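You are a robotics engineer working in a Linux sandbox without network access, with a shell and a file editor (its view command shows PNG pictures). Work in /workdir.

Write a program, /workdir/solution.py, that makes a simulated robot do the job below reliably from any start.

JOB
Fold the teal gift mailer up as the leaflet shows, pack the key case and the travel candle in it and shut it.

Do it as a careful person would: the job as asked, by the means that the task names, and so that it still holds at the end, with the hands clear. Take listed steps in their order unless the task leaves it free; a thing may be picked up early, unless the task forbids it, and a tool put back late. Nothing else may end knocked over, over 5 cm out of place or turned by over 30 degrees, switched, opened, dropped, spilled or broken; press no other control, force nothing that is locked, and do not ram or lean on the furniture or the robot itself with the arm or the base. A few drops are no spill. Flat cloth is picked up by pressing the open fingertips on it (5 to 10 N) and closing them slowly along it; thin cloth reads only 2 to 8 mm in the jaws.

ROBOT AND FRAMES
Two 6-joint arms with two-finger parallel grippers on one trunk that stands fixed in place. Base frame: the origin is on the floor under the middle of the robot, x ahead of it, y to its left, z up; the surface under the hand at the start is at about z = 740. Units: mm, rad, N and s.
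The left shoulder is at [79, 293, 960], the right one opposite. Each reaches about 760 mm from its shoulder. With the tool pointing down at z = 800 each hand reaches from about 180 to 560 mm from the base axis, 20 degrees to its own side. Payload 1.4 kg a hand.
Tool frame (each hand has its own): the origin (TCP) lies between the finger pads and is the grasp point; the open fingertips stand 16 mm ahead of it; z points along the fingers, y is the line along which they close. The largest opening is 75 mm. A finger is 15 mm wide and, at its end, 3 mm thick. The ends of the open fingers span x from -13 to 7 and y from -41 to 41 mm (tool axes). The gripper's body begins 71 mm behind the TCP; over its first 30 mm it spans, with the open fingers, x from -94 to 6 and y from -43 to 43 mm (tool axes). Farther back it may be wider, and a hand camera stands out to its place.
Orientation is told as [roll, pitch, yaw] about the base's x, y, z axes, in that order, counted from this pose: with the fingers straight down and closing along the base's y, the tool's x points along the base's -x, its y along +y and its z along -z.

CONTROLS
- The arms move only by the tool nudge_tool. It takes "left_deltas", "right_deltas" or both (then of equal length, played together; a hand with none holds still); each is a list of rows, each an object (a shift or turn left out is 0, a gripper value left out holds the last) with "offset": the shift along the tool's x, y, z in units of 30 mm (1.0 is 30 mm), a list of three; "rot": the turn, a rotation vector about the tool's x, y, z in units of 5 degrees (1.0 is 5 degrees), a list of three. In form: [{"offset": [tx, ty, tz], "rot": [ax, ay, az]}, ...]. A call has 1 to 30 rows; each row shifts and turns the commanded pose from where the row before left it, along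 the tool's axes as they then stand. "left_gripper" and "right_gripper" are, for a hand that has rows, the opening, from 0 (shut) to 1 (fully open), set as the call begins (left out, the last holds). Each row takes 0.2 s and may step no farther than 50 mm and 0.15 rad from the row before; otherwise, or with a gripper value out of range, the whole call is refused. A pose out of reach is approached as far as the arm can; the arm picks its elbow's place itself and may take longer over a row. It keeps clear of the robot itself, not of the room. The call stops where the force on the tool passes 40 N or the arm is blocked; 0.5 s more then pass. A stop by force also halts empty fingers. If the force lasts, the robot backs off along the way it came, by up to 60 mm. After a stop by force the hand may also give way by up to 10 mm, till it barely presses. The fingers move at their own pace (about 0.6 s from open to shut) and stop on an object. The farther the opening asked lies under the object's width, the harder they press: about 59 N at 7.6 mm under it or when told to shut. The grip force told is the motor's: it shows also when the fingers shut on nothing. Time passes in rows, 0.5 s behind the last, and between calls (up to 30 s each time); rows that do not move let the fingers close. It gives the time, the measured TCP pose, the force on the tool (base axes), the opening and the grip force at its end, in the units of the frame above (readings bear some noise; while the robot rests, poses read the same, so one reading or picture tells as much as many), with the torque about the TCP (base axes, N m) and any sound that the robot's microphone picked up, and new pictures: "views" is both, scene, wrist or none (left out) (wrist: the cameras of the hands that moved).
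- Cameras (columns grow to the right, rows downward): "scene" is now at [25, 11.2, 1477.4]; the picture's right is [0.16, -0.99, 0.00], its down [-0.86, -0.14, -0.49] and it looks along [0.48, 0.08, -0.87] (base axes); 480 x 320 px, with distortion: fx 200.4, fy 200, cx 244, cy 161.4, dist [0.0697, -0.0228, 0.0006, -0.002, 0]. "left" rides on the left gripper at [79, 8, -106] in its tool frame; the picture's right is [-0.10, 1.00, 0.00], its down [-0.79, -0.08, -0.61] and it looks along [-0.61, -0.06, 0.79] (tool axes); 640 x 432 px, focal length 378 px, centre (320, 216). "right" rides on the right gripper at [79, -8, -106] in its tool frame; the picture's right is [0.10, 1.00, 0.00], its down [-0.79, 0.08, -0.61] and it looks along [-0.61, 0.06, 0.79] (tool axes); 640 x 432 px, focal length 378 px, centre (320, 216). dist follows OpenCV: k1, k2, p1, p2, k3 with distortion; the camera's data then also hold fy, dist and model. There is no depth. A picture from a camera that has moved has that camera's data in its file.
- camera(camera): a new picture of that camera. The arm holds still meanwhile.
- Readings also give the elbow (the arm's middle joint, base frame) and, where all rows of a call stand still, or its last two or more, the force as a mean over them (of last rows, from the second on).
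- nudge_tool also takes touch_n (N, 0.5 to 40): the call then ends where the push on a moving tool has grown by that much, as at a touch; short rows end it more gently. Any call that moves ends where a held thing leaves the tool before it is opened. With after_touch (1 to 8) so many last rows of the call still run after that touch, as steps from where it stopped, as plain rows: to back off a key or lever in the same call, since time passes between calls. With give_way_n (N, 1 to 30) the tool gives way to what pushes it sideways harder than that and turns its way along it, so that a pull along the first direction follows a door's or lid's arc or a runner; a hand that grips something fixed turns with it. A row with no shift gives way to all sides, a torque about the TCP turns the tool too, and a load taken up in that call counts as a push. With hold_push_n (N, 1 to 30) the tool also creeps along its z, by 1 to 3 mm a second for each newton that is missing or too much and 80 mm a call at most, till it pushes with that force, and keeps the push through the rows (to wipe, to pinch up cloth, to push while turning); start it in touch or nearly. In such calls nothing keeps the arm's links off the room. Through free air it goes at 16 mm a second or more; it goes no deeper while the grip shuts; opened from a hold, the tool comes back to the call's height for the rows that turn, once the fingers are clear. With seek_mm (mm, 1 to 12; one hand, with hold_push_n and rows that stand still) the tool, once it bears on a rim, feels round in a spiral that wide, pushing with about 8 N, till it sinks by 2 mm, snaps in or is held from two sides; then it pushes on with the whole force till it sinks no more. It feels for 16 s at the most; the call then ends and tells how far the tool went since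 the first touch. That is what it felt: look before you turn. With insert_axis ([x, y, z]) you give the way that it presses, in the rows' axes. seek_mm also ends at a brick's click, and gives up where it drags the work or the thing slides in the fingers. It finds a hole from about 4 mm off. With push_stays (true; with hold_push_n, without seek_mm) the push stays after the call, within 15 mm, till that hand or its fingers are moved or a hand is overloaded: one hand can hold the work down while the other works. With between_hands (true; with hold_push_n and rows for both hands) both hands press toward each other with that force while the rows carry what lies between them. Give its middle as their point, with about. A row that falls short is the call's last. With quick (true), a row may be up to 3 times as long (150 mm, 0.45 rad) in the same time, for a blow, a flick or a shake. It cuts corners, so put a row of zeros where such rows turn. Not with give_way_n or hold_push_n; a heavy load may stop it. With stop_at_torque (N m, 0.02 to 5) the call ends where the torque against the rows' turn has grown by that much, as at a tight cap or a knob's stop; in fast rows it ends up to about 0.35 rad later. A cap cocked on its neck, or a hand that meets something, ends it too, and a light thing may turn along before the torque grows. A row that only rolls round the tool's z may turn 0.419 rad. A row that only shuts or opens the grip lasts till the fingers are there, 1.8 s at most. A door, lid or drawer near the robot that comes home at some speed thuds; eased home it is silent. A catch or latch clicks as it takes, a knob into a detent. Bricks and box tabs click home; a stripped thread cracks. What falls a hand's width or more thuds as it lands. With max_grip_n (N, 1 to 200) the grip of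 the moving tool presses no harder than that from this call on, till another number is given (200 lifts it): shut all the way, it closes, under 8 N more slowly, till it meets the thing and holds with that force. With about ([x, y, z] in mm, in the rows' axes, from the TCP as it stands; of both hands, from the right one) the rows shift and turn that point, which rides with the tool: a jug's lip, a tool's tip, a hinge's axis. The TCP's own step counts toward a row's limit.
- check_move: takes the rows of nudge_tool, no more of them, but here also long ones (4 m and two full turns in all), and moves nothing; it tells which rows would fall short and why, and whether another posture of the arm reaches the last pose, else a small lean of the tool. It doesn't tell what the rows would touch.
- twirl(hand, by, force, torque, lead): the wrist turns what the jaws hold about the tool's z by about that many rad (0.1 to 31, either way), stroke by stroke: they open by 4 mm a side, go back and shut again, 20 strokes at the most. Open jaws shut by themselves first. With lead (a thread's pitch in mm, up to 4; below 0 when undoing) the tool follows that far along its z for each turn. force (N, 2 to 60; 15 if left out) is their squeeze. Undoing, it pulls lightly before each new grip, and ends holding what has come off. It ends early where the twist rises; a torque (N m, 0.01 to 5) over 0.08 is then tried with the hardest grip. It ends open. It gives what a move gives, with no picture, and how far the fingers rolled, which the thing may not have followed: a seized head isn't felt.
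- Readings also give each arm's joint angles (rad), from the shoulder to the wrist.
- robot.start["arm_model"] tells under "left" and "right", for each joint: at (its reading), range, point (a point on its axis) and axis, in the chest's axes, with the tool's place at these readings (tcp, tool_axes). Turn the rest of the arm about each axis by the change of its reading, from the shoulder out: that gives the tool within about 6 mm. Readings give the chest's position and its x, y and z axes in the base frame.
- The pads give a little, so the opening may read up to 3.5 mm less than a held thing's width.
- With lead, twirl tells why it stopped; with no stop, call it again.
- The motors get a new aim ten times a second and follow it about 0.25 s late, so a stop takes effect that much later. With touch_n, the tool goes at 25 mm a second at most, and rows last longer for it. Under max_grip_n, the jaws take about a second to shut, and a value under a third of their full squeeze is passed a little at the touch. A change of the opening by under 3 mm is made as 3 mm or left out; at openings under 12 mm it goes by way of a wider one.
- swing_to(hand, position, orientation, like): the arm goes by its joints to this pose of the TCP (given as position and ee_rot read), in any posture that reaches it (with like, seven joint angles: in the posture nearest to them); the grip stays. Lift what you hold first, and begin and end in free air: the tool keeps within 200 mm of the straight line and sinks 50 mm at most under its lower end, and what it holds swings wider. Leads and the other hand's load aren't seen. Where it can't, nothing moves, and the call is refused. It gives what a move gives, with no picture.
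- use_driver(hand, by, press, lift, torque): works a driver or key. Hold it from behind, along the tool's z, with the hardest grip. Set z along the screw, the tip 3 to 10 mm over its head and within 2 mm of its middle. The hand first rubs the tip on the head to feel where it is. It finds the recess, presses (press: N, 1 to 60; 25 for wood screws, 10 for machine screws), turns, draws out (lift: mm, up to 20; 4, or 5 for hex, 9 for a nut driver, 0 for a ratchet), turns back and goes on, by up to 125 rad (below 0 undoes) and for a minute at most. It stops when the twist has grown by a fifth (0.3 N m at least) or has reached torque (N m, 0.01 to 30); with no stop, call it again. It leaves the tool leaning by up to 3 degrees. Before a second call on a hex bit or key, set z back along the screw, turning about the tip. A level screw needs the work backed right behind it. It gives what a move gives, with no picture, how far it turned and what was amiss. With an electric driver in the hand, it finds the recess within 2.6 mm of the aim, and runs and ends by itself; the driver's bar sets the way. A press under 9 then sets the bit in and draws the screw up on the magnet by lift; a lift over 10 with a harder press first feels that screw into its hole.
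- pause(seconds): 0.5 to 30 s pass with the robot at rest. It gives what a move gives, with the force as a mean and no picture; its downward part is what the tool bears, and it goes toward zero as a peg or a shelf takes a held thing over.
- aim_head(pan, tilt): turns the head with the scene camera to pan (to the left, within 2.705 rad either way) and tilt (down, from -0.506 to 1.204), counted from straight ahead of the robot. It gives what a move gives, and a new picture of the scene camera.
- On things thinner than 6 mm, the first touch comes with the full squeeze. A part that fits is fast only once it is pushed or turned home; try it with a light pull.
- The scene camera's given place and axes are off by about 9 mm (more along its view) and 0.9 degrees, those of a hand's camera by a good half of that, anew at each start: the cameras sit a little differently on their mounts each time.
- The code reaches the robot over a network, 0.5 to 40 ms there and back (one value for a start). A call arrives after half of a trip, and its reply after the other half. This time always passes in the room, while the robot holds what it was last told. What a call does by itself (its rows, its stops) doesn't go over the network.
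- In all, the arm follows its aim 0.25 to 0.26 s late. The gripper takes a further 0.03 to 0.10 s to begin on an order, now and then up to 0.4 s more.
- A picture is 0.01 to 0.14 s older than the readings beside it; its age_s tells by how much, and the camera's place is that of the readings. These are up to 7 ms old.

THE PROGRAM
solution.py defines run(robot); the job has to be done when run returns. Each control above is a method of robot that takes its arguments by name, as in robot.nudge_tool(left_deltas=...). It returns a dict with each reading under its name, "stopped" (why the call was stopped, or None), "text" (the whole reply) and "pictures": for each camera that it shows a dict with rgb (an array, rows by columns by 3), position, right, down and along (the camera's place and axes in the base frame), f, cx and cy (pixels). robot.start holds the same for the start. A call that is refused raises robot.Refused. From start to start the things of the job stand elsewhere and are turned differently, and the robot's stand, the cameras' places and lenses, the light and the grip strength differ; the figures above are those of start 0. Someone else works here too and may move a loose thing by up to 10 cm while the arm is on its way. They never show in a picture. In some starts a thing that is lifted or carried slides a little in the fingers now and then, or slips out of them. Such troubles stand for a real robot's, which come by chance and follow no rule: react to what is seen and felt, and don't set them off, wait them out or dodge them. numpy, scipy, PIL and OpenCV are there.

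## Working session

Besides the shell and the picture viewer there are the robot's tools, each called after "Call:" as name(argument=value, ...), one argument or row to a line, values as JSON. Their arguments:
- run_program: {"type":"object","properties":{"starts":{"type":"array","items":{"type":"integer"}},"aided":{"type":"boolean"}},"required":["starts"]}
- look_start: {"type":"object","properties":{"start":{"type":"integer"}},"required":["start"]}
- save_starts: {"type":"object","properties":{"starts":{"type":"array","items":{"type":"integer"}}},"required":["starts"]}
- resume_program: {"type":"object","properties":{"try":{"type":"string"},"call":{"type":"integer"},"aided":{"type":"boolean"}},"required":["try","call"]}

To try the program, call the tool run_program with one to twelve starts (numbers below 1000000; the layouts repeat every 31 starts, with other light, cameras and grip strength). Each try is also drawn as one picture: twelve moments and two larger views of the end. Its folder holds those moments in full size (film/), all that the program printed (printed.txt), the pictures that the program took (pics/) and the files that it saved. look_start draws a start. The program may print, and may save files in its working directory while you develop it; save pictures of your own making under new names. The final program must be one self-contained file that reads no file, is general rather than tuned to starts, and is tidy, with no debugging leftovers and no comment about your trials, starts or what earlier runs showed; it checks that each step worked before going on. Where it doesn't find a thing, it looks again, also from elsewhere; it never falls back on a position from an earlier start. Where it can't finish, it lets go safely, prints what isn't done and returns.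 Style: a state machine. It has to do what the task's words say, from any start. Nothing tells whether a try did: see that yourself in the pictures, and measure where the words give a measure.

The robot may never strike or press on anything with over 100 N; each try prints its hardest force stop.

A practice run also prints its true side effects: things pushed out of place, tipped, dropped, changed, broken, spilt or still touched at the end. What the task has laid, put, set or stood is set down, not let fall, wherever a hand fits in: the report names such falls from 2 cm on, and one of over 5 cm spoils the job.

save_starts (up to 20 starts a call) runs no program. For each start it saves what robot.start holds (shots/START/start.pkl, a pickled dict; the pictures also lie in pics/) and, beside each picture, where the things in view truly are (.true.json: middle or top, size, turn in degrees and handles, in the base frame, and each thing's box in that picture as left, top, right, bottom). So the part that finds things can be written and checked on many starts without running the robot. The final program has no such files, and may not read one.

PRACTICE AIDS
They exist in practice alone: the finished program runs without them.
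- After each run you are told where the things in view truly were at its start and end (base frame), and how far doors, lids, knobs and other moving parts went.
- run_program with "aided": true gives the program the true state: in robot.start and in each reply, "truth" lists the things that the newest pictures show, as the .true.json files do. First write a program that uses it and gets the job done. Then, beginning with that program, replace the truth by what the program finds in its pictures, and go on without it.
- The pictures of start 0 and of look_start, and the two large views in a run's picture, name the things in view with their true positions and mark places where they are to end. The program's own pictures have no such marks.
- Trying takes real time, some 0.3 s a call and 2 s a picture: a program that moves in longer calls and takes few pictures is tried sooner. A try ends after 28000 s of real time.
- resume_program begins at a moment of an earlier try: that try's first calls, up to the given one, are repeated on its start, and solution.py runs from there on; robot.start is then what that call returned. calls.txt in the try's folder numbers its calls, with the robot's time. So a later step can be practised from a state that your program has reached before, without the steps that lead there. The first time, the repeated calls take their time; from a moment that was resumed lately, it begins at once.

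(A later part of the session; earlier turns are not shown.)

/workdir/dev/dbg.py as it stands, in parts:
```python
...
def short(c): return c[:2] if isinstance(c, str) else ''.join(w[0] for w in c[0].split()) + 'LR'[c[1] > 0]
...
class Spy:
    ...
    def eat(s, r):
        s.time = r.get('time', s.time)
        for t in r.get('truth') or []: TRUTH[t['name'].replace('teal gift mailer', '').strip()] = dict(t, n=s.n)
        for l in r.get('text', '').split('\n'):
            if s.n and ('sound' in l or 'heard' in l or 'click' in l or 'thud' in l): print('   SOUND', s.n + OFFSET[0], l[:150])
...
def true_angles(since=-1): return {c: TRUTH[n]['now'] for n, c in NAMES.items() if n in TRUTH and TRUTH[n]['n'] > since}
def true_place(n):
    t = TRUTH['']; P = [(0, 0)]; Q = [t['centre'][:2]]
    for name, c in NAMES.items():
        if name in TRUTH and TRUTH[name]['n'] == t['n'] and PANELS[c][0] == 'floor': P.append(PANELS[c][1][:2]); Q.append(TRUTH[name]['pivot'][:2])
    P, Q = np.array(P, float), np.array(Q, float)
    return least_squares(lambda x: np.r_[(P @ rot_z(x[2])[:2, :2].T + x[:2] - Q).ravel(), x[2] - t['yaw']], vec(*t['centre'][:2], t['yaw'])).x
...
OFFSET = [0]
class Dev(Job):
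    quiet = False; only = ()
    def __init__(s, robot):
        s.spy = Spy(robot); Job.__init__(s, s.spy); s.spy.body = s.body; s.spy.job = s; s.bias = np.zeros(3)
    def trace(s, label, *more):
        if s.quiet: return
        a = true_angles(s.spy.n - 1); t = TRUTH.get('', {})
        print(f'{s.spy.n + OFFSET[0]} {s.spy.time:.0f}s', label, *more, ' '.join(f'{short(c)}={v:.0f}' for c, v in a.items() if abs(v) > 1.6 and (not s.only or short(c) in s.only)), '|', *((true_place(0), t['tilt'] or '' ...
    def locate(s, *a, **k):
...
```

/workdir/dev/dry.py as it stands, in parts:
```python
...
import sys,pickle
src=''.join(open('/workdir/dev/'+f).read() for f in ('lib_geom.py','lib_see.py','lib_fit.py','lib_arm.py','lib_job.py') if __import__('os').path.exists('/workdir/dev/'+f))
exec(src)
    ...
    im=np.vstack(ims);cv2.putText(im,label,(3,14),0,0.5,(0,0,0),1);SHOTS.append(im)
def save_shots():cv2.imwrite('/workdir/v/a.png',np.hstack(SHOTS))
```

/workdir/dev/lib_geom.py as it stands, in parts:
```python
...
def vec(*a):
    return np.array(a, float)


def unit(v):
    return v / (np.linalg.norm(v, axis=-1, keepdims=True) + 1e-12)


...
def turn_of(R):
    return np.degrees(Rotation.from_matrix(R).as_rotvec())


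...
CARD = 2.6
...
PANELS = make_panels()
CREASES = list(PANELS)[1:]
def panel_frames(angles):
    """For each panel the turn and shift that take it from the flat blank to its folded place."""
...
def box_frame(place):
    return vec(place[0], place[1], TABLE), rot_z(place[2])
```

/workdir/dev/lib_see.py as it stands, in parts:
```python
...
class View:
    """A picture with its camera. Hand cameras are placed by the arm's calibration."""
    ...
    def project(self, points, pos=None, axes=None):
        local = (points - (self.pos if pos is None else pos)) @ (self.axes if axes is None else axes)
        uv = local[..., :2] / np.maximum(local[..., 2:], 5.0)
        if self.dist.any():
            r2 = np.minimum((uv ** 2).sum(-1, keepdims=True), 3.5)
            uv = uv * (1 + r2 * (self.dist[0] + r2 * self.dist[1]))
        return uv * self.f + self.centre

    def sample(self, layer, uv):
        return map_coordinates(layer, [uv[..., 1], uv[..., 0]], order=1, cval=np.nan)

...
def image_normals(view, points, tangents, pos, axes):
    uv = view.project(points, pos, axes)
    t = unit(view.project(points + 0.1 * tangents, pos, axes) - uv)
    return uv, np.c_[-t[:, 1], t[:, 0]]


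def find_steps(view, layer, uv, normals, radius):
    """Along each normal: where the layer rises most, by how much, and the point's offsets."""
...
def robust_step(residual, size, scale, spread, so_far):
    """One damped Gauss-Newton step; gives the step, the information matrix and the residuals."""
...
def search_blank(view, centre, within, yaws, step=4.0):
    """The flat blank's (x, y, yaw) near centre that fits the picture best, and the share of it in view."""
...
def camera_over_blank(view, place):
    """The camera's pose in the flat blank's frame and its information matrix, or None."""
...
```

```bash
cd /workdir; cat >> dev/lib_fit.py <<'E'


def rim_points(outline):
    """Points along an outline, 3 mm apart, with its direction there."""
    sides = [(a + unit(b - a) * d, unit(b - a)) for a, b in zip(outline, np.roll(outline, -1, 0))
             for d in np.arange(2.0, np.linalg.norm(b - a) - 1.9, 3.0)]
    return tuple(np.c_[np.array(column), np.zeros(len(sides))] for column in zip(*sides))


RIMS = {name: rim_points(panel[3]) for name, panel in PANELS.items()}


class Shape:
    """Where the mailer is and how far each of its creases is folded."""

    def __init__(self, place, angles=None):
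        self.place, self.angles = np.array(place, float), dict(angles or dict.fromkeys(CREASES, 0.0))

    def changed(self, by):
        """A copy, changed by (x, y, yaw) and then by one number for each crease."""
        return Shape(self.place + by[:3], {name: self.angles[name] + d for name, d in zip(CREASES, by[3:])})

    def faces(self, eye):
        """For each panel the frame of its face that is turned to the eye, and 1 if that is its inner face, else -1."""
        origin, axes = box_frame(self.place)
        frames = {name: (axes @ R, origin + axes @ t) for name, (R, t) in panel_frames(self.angles).items()}
        return {name: (R, t + CARD * R[:, 2], 1) if R[:, 2] @ (eye - t) > CARD / 2 else (R, t, -1) for name, (R, t) in frames.items()}

    def mask(self, view, scale=1):
        mask = np.zeros(np.array(view.grey.shape) * scale, np.uint8)
        for name, (R, t, _) in self.faces(view.pos).items():
            uv = (view.project(PANELS[name][3] @ R[:, :2].T + t) + 0.5) * scale - 0.5
            cv2.fillPoly(mask, [np.round(np.clip(uv, -3000, 3000) * 8).astype(np.int32)], 1, shift=3)
        return mask


def coarse_fit(view, shape, loose):
    """Shifts the mailer and tries all angles for the loose creases, till it covers the teal in the picture."""
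    vote = (view.hue > 0.3).astype(np.float32) - ((view.hue < 0.22) & (view.grey > 0.4))
    vote = cv2.resize(vote, None, fx=2, fy=2)
    steps = np.eye(3 + len(CREASES))

    def best(changes):
        shapes = [shape.changed(change) for change in changes]
        return max(zip(shapes, changes), key=lambda pair: vote[pair[0].mask(view, 2) > 0].sum() - 0.4 * np.abs(pair[1][3:]).sum())[0]

    for size in (36, 24, 24, 12, 12, 6, 6, 3, 3):
        shape = best([0 * steps[0]] + [s * size * step for s in (1, -1) for step in steps[:3] * vec(1, 1, 0.4)[:, None]])
        if size in (12, 3):
            for name in loose:
                shape = best([(a - shape.angles[name]) * steps[3 + CREASES.index(name)] for a in np.r_[shape.angles[name], 0:121:6]])
    return shape


def fine_fit(view, shape, loose):
    """Fits the mailer's outline to the edges between teal and table. Gives the shape and the share of its outline found."""
    spread = np.r_[6, 6, 3, [10 if name in loose else 2.5 if shape.angles[name] > 10 else 0.7 for name in CREASES]]
    x = np.zeros(len(spread))
    for radius in (4, 3, 2, 2):
        now = shape.changed(x)
        mask, found, count = now.mask(view, 2).astype(np.float32), [], 0
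        for name, (R, t, side) in now.faces(view.pos).items():
            uv, normals = image_normals(view, RIMS[name][0] @ R.T + t, side * RIMS[name][1] @ R.T, view.pos, view.axes)
            covered = [view.sample(mask, (uv + d * normals) * 2 + 0.5) for d in (-2, -1, 1.2, 2.5)]
            at, rise = find_steps(view, -view.teal, uv, normals, radius)
            rim = (covered[0] + covered[1] > 1.8) & (covered[2] + covered[3] < 0.2) & (view.sample(view.grey, uv + 3 * normals) > 0.35)
            good = rim & (rise > 0.05) & (view.sample(view.hue, at - 2 * normals) > 0.25)
            found.append((name, RIMS[name][0][good], normals[good], at[good]))
            count += rim.sum()

        def residual(d):
            faces = shape.changed(x + d).faces(view.pos)
            return np.concatenate([((view.project(p @ faces[name][0].T + faces[name][1]) - at) * n).sum(1) for name, p, n, at in found])

        step, _, r = robust_step(residual, len(x), radius / 4, spread, x)
        x = x + step
    return shape.changed(x), (np.abs(r) < 0.7).sum() / max(count, 60)
E
cat > /tmp/f1.py <<'E'
import pickle,glob,time,sys
exec(''.join(open('/workdir/dev/'+f).read() for f in('lib_geom.py','lib_see.py','lib_fit.py')))
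exec(open('/workdir/dev/dbg.py').read().split('class Dev')[0])
def truth(e):
    TRUTH.clear()
    for t in e['reply']['truth']: TRUTH[t['name'].replace('teal gift mailer', '').strip()] = dict(t, n=1)
    return true_place(0),true_angles()
log,pics=pickle.load(open('/workdir/runs/034_start29/log.pkl','rb'))
p=[p for p in pics if p['cam']=='scene'][1];v=View(p);pl,an=truth(log[p['log']]);pos,R,_=camera_over_blank(v,search_blank(v,pl,40,pl[2]+np.arange(-6,7,2))[0]) 
pl0=search_blank(v,pl,40,pl[2]+np.arange(-6,7,2))[0]
o,A=box_frame(pl);head=(o+A@pos,A@R);print('head moved',head[0]-v.pos,turn_of(head[1]@v.axes.T))
rng=np.random.default_rng(0);ims=[];known=dict.fromkeys(CREASES,0.0)
for run in ('047','051','055','056','061','066'):
    log,pics=pickle.load(open(glob.glob(f'/workdir/runs/{run}_*/log.pkl')[0],'rb'))
    for p in pics:
        if p['cam']!='scene':continue
        v=View(p);v.pos,v.axes=head;e=log[p['log']];pl,an=truth(e);known={**known,**e['job']['angles'],**an}
        loose=[c for c in an if an[c]>10 and c[0] not in('top','inner')][-3:]
        t0=time.time();s=Shape(pl,known).changed(np.r_[rng.normal(0,[20,20,5]),[rng.normal(0,15) if c in loose else rng.normal(0,2)*(known[c]>10) for c in CREASES]])
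        s=coarse_fit(v,s,loose);c0=s.place-pl;s,q=fine_fit(v,s,loose)
        print(run,e['n'],'coarse',c0,'fine',s.place-pl,f'q={q:.2f}',' '.join(f'{short(c)}{"*"*(c in loose)}={an[c]:.0f}{s.angles[c]-an[c]:+.0f}' for c in an if abs(s.angles[c]-an[c])>2.5 or c in loose),f'{time.time()-t0:.1f}s')
        c=v.project(box_frame(pl)[0]+(30,0,40));im=cv2.resize(cv2.getRectSubPix(v.rgb,(140,110),tuple(c)),None,fx=2,fy=2,interpolation=cv2.INTER_CUBIC)[...,::-1].copy()
        m=cv2.getRectSubPix(s.mask(v,2)*255,(280,220),tuple(c*2+.5));cv2.drawContours(im,cv2.findContours((m>127).astype('u1'),cv2.RETR_LIST,1)[0],-1,(0,0,255),1);cv2.putText(im,f'{run} {e["n"]}',(3,14),0,.5,(0,0,255));ims.append(im)
ims=ims[:24]
while len(ims)%6:ims.append(ims[0]*0)
cv2.imwrite('/workdir/v/a.png',np.vstack([np.hstack(ims[i:i+6]) for i in range(0,len(ims),6)]))
E
python3 /tmp/f1.py
```

```text
head moved [-20.6  -9.9  19.7] [-0.7 -1.4 -0.1]
047 32 coarse [-0.5  0.4  0.8] fine [ 0.  -0.   0.1] q=0.96  0.2s
047 45 coarse [-0.1  0.4 -0.4] fine [-0.3  0.1  0.1] q=0.84 fr*=83+1 0.4s
047 59 coarse [-2.3  5.9  0.9] fine [-3.2 -0.6  0.5] q=0.80 fr*=83+2 ba*=80+0 0.5s
047 65 coarse [1.9 0.3 0.3] fine [ 1.   0.5 -0.2] q=0.89 fr*=83-17 ba*=76+1 0.4s
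051 68 coarse [1.8 0.7 0.2] fine [ 0.2 -0.9  0. ] q=0.88 fr*=83-19 ba*=76+1 0.4s
051 77 coarse [-0.4  0.2 -0.5] fine [ 0.6 -0.  -0.1] q=0.86 ba*=71+1 feL*=86+2 beL*=86+10 0.6s
051 84 coarse [ 1.9 -3.2 -0.1] fine [ 0.3  0.2 -0.1] q=0.84 beL*=86-20 feR*=85-2 beR*=80+3 0.6s
051 94 coarse [ 2.4 -0.3  0.4] fine [-0.2  0.  -0.1] q=0.95 beL=86+6 oR*=34-1 feR*=85+6 beR*=80+3 0.6s
051 100 coarse [ 1.  -1.2 -0.1] fine [-0.1 -0.9 -0.4] q=0.75 fr=83-3 feL=86+3 beL*=86+6 oR*=32+0 feR*=85-8 0.6s
051 118 coarse [-2.   0.3 -0.5] fine [ 0.9  0.1 -0.2] q=0.83 feL=86+3 beL*=86+9 oR*=89+4 feR*=89-11 0.5s
055 119 coarse [ 0.1 -2.2  0.6] fine [ 2.  -1.5 -0.1] q=0.84 oR*=90+5 feR*=89-8 beR*=89-8 0.5s
055 123 coarse [ 6.6 -0.3  4.4] fine [ 0.9 -0.7 -0.3] q=0.66 beL=86+6 oR*=90-2 feR*=89-12 beR*=89+1 0.6s
055 133 coarse [2.6 0.9 1.3] fine [ 1.6 -1.2  0.2] q=0.84 beL=86+4 oR*=90-1 tR=80-3 feR*=89-11 beR*=89-11 0.9s
056 156 coarse [ 0.  -0.5 -0.1] fine [2.5 0.3 0.8] q=0.84 oL*=90-1 feL*=89-9 beL*=90-0 0.7s
056 160 coarse [11.8 -0.7  0.1] fine [ 2.9 -0.5 -0.1] q=0.84 oR*=90-1 feR*=89+1 beR*=89-11 0.5s
061 161 coarse [ 2.3 -0.4 -0.2] fine [ 2.9 -0.7 -0.2] q=0.87 feL*=89-12 beL*=89-13 oR*=90-1 0.5s
061 177 coarse [-0.8 -0.5 -0.7] fine [ 2.7 -0.6 -0.1] q=0.84 feL*=89+5 beL*=89-13 oR*=90-1 tR=80+3 0.5s
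061 193 coarse [ 0.  -1.9  0.6] fine [ 2.7 -0.6 -0.1] q=0.86 feL*=89-12 beL*=89-12 oR*=90-1 0.5s
061 197 coarse [-6.7 -0.4 -1.2] fine [ 2.3 -2.  -0.7] q=0.82 fr=89-3 ba*=90+1 feL*=89+13 oR*=90+9 tR=81-3 iR=100+4 0.6s
061 209 coarse [-2.   0.9 -0.7] fine [ 2.6 -0.5 -0.2] q=0.83 beL*=89+3 wL*=87+4 oR*=90-1 0.8s
061 213 coarse [-0.8  0.4 -0.7] fine [2.2 0.6 0.3] q=0.83 feL*=90+24 beL*=90-16 wL*=87+6 0.6s
061 232 coarse [ 2.9 -1.2  0.5] fine [ 2.7 -0.7  0.1] q=0.78 tu=43+3 tL=81-6 wL*=87+3 oR*=90-1 tR=80+3 wR*=88+3 0.7s
066 233 coarse [ 2.3 -3.   1. ] fine [ 2.7 -1.2 -0. ] q=0.78 fr=90+4 tu=43+4 wL*=87+2 oR*=90-0 wR*=88+4 0.8s
066 238 coarse [ 3.2  7.7 -6.3] fine [3.4 2.9 0.3] q=0.84 fr=90+3 ba=89+3 tu=43+4 feL*=90-2 wL*=87+8 oR*=90-4 tR=80+3 0.5s
066 254 coarse [-2.8 -0.6  3.2] fine [ 1.9 -0.6  0.2] q=0.77 tu=54-3 tL=81-4 wL*=87+5 oR*=90-1 wR*=87+3 0.8s
066 274 coarse [1.  4.1 2.3] fine [ 2.3 -0.1 -0.4] q=0.89 fr=89-5 ba=91+3 li=91+3 tu=88+4 wL*=89-20 oR*=90-1 wR*=89-5 0.6s
```

```bash
cd /workdir; wc -l dev/*.py; cat dev/lib_geom.py
```

```text
   77 dev/dbg.py
   87 dev/dry.py
   20 dev/lay.py
  265 dev/lib_arm.py
  162 dev/lib_fit.py
  195 dev/lib_geom.py
  399 dev/lib_job.py
  169 dev/lib_see.py
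   16 dev/show.py
    9 dev/x.py
   10 dev/zoom.py
 1409 total
import re

import numpy as np
import cv2
from scipy.ndimage import map_coordinates
from scipy.optimize import least_squares
from scipy.spatial.transform import Rotation

# ---------------------------------------------------------------- geometry
# Lengths are in mm and angles in degrees, joint angles of the arms in rad.

TABLE = 740.0
SIDE = {'left': 1, 'right': -1}
DOWN = np.diag([-1.0, 1.0, -1.0])


def vec(*a):
    return np.array(a, float)


def unit(v):
    return v / (np.linalg.norm(v, axis=-1, keepdims=True) + 1e-12)


def turn(v):
    """Rotation matrix of a rotation vector in degrees."""
    return cv2.Rodrigues(np.radians(np.asarray(v, float)))[0]


def turn_of(R):
    return np.degrees(Rotation.from_matrix(R).as_rotvec())


def rot_x(a):
    return turn((a, 0, 0))


def rot_y(a):
    return turn((0, a, 0))


def rot_z(a):
    return turn((0, 0, a))


def wrap(a, period=360.0):
    return (a + period / 2) % period - period / 2


def blend(a, b, t):
    """The pose (and push, if any) that lies the share t of the way from a to b."""
    return (a[0] + (b[0] - a[0]) * t, a[1] @ turn(turn_of(a[1].T @ b[1]) * t),
            *(x + (y - x) * t for x, y in zip(a[2:], b[2:])))


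def polar(r, a):
    return vec(r * np.cos(np.radians(a)), r * np.sin(np.radians(a)))


# ---------------------------------------------------------------- arm kinematics

JOINT_LOW = vec(-2.583, -1.535, 0.45, -1.535, 0.035, -2.059)
JOINT_HIGH = vec(3.019, 2.059, 3.054, 1.535, 3.106, 2.059)


def arm_ik(hand, p, R):
    s = SIDE[hand]
    wrist = p - 44 * R[:, 0] - 166.3 * R[:, 2] - vec(60, 300 * s, 960)
    swing = np.arctan2(wrist[1], wrist[0])
    out = vec(np.cos(swing), np.sin(swing), 0)
    z = R[:, 2]
    lean = np.arcsin(np.clip(z[1] * out[0] - z[0] * out[1], -1, 1))
    pitch = np.arctan2(-z[2], z @ out)
    r, e = wrist @ out - 20 - 74 * np.cos(pitch), wrist[2] + 74 * np.sin(pitch)
    upper, fore, d = 264.0, np.hypot(245, 60), np.hypot(r, e)
    d = min(d, upper + fore - 0.01)
    q2 = np.pi / 2 - np.arctan2(e, r) - np.arccos((upper ** 2 + d ** 2 - fore ** 2) / (2 * upper * d))
    q3 = np.pi - np.arccos((upper ** 2 + fore ** 2 - d ** 2) / (2 * upper * fore)) + np.arctan2(60, 245)
    x0 = -np.sin(pitch) * out - vec(0, 0, np.cos(pitch))
    roll = np.arctan2(np.cross(x0, R[:, 0]) @ z, x0 @ R[:, 0])
    return vec(-s * swing, q2, q3, pitch - q2 - q3 + np.pi / 2, np.pi / 2 + s * lean, -s * roll)


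def arm_chain(hand, q, longer=(0, 0, 0)):
    """Shoulder, elbow, wrist, wrist centre and the tool pose at these joint angles."""
    s, a = SIDE[hand], np.degrees(q)
    R = rot_z(-s * a[0])
    shoulder = vec(60, 300 * s, 960) + 20 * R[:, 0]
    R = R @ rot_y(a[1])
    elbow = shoulder + (264 + longer[0]) * R[:, 2]
    R = R @ rot_y(a[2] - 90)
    wrist = elbow + R @ vec(245 + longer[1], 0, 60)
    R = R @ rot_y(a[3] - 90)
    centre = wrist - (74 + longer[2]) * R[:, 2]
    R = R @ rot_x(s * (a[4] - 90)) @ rot_z(s * a[5]) @ DOWN
    return shoulder, elbow, wrist, centre, (centre + R @ vec(44, 0, 166.3), R)


def reach_margin(hand, p, R):
    q = arm_ik(hand, p, R)
    return float(np.minimum(q - JOINT_LOW, JOINT_HIGH - q).min())


# What separates the read pose from the true one: joint offsets, flex under gravity, link lengths,
# shift and tilt of the arm's foot, shift and turn of the hand. Usual values and their spread:
ERROR_MEAN = np.r_[np.zeros(6), 0.4, -0.5, 1.1, np.zeros(14)]
ERROR_SPREAD = np.r_[0.7, 0.8, 1.0, 2.0, 1.5, 4.0, 0.4, 0.8, 0.4, 1, 1, 0.5, 5, 4, 3, 0.4, 0.4, 0.8, 0.8, 1.2, 0.5, 0.5, 0.3]
BACKLASH = np.radians([0.13, 0.04, 0.03, 0.07, 0.08, 0.05])


def true_pose(hand, q, way, err):
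    """The tool's true pose at the read joint angles q, which were reached going this way."""
    q = q + np.radians(err[:6]) - BACKLASH * way
    fore = q[1] + q[2] - np.pi / 2
    load = np.cumsum([0.25 * np.cos(fore + q[3]), 0.6 * np.cos(fore), 0.9 * np.sin(q[1])])
    q[1:4] += np.radians(err[6:9] * vec(load[2], load[1], 4 * load[0]))
    p, R = arm_chain(hand, q, err[9:12])[-1]
    foot, tilt = vec(60, 300 * SIDE[hand], 960), turn((err[15], err[16], 0))
    return foot + tilt @ (p + R @ err[17:20] - foot) + err[12:15], tilt @ R @ turn(err[20:23])


# ---------------------------------------------------------------- the hand

TIP = 14.6
FINGER_EDGE = np.array([(8.7, 20.2, -48.8), (8.6, 19.1, -46), (8.7, 6.1, -14.9), (6.5, 2.5, TIP),
                        (6.5, 0, TIP), (-6.7, 0, TIP), (-34, 0, -25)])
MOUNT_AXES = {'left': np.array([[-0.0973, -0.7871, -0.6091], [0.9953, -0.0769, -0.0597], [0, -0.612, 0.7909]]),
              'right': np.array([[0.0973, -0.7871, -0.6091], [0.9953, 0.0769, 0.0597], [0, -0.612, 0.7909]])}


def hand_hulls(width):
    """Convex parts of the hand in its tool frame: two pieces a finger, body, wrist and camera."""
    def layer(x0, x1, thick, z):
        return [(x, y, z) for x in (x0, x1) for y in (0, thick)]

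    tip, knee, root = layer(-6.7, 6.5, 2.5, TIP), layer(-30, 8.7, 6.1, -15), layer(-80, 9, 21, -49)
    parts = [(np.array(piece) + (0, width / 2, 0)) * (1, s, 1) for s in (1, -1) for piece in (tip + knee, knee + root)]
    half = max(43.0, width / 2 + 22)
    for xs, ys, zs in (((-94, 9), (-half, half), (-49, -62)), ((-94, 6), (-43, 43), (-62, -101)),
                       ((-76, -12), (-32, 32), (-101, -200)), ((62, 100), (-24, 24), (-98, -135))):
        parts.append(np.array([(x, y, z) for x in xs for y in ys for z in zs], float))
    return parts


# ---------------------------------------------------------------- the mailer
# Its frame: origin on the table under the middle of the floor, x to its right wall, y to its lid.

CARD = 2.6


def mirrored(half):
    return half + [(-x, y) for x, y in half[::-1] if x]


def make_panels():
    """name: (parent, a point of the crease, its axis, outline). The outlines lie in the flat blank."""
    notch = [(10.5 * np.sin(a), -110 + 10.5 * np.cos(a)) for a in np.radians([0, 30, 60, 90])]
    corner = [(49.9 + 22 * np.cos(a), 240.4 + 22 * np.sin(a)) for a in np.radians([0, 22, 45, 68, 90])]
    panels = {
        'floor': (None, (0, 0), (1, 0), mirrored([(88.2, -51.5), (88.2, 51.5)])),
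        'front': ('floor', (0, -51.5), (-1, 0), mirrored(notch + [(85, -110), (85, -51.5)])),
        'back': ('floor', (0, 51.5), (1, 0), mirrored([(85, 51.5), (85, 110.4)])),
        'lid': ('back', (0, 110.4), (1, 0), mirrored([(76.9, 110.4), (76.9, 210.3)])),
        'tuck': ('lid', (0, 210.3), (1, 0), mirrored([(71.9, 210.3)] + corner))}
    ear = [(85, 54.8), (128.5, 54.8), (131.8, 58), (131.8, 92.3), (107, 106.6), (85, 108.1)]
    wing = [(76.9, 113), (84, 113.8), (92, 117.2), (104, 126), (114, 137), (126.3, 155), (126.3, 185.7), (76.9, 203.3)]
    for s in (1, -1):
        for name, parent, x, outline in (
                ('outer', 'floor', 88.2, [(88.2, -52.6), (147.4, -52.6), (147.4, 52.6), (88.2, 52.6)]),
                ('top', ('outer', s), 147.4, [(147.4, -48.6), (154.1, -48.3), (154.1, 48.3), (147.4, 48.6)]),
                ('inner', ('top', s), 154.1, [(154.1, -48.3), (210.4, -45.5), (210.4, 45.5), (154.1, 48.3)]),
                ('front ear', 'front', 85, [(x, -y) for x, y in ear[::-1]]),
                ('back ear', 'back', 85, ear),
                ('wing', 'lid', 76.9, wing)):
            panels[name, s] = (parent, (s * x, 0), (0, -s), [(s * a, b) for a, b in outline[::s]])
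    return {n: (parent, vec(*at, CARD / 2), vec(*axis, 0), np.array(outline, float))
            for n, (parent, at, axis, outline) in panels.items()}


PANELS = make_panels()
CREASES = list(PANELS)[1:]


def panel_frames(angles):
    """For each panel the turn and shift that take it from the flat blank to its folded place."""
    frames = {'floor': (np.eye(3), np.zeros(3))}
    for name in CREASES:
        parent, at, axis, _ = PANELS[name]
        (R, t), fold = frames[parent], turn(axis * angles[name])
        frames[name] = R @ fold, t + R @ (at - fold @ at)
    return frames


def box_frame(place):
    return vec(place[0], place[1], TABLE), rot_z(place[2])
```

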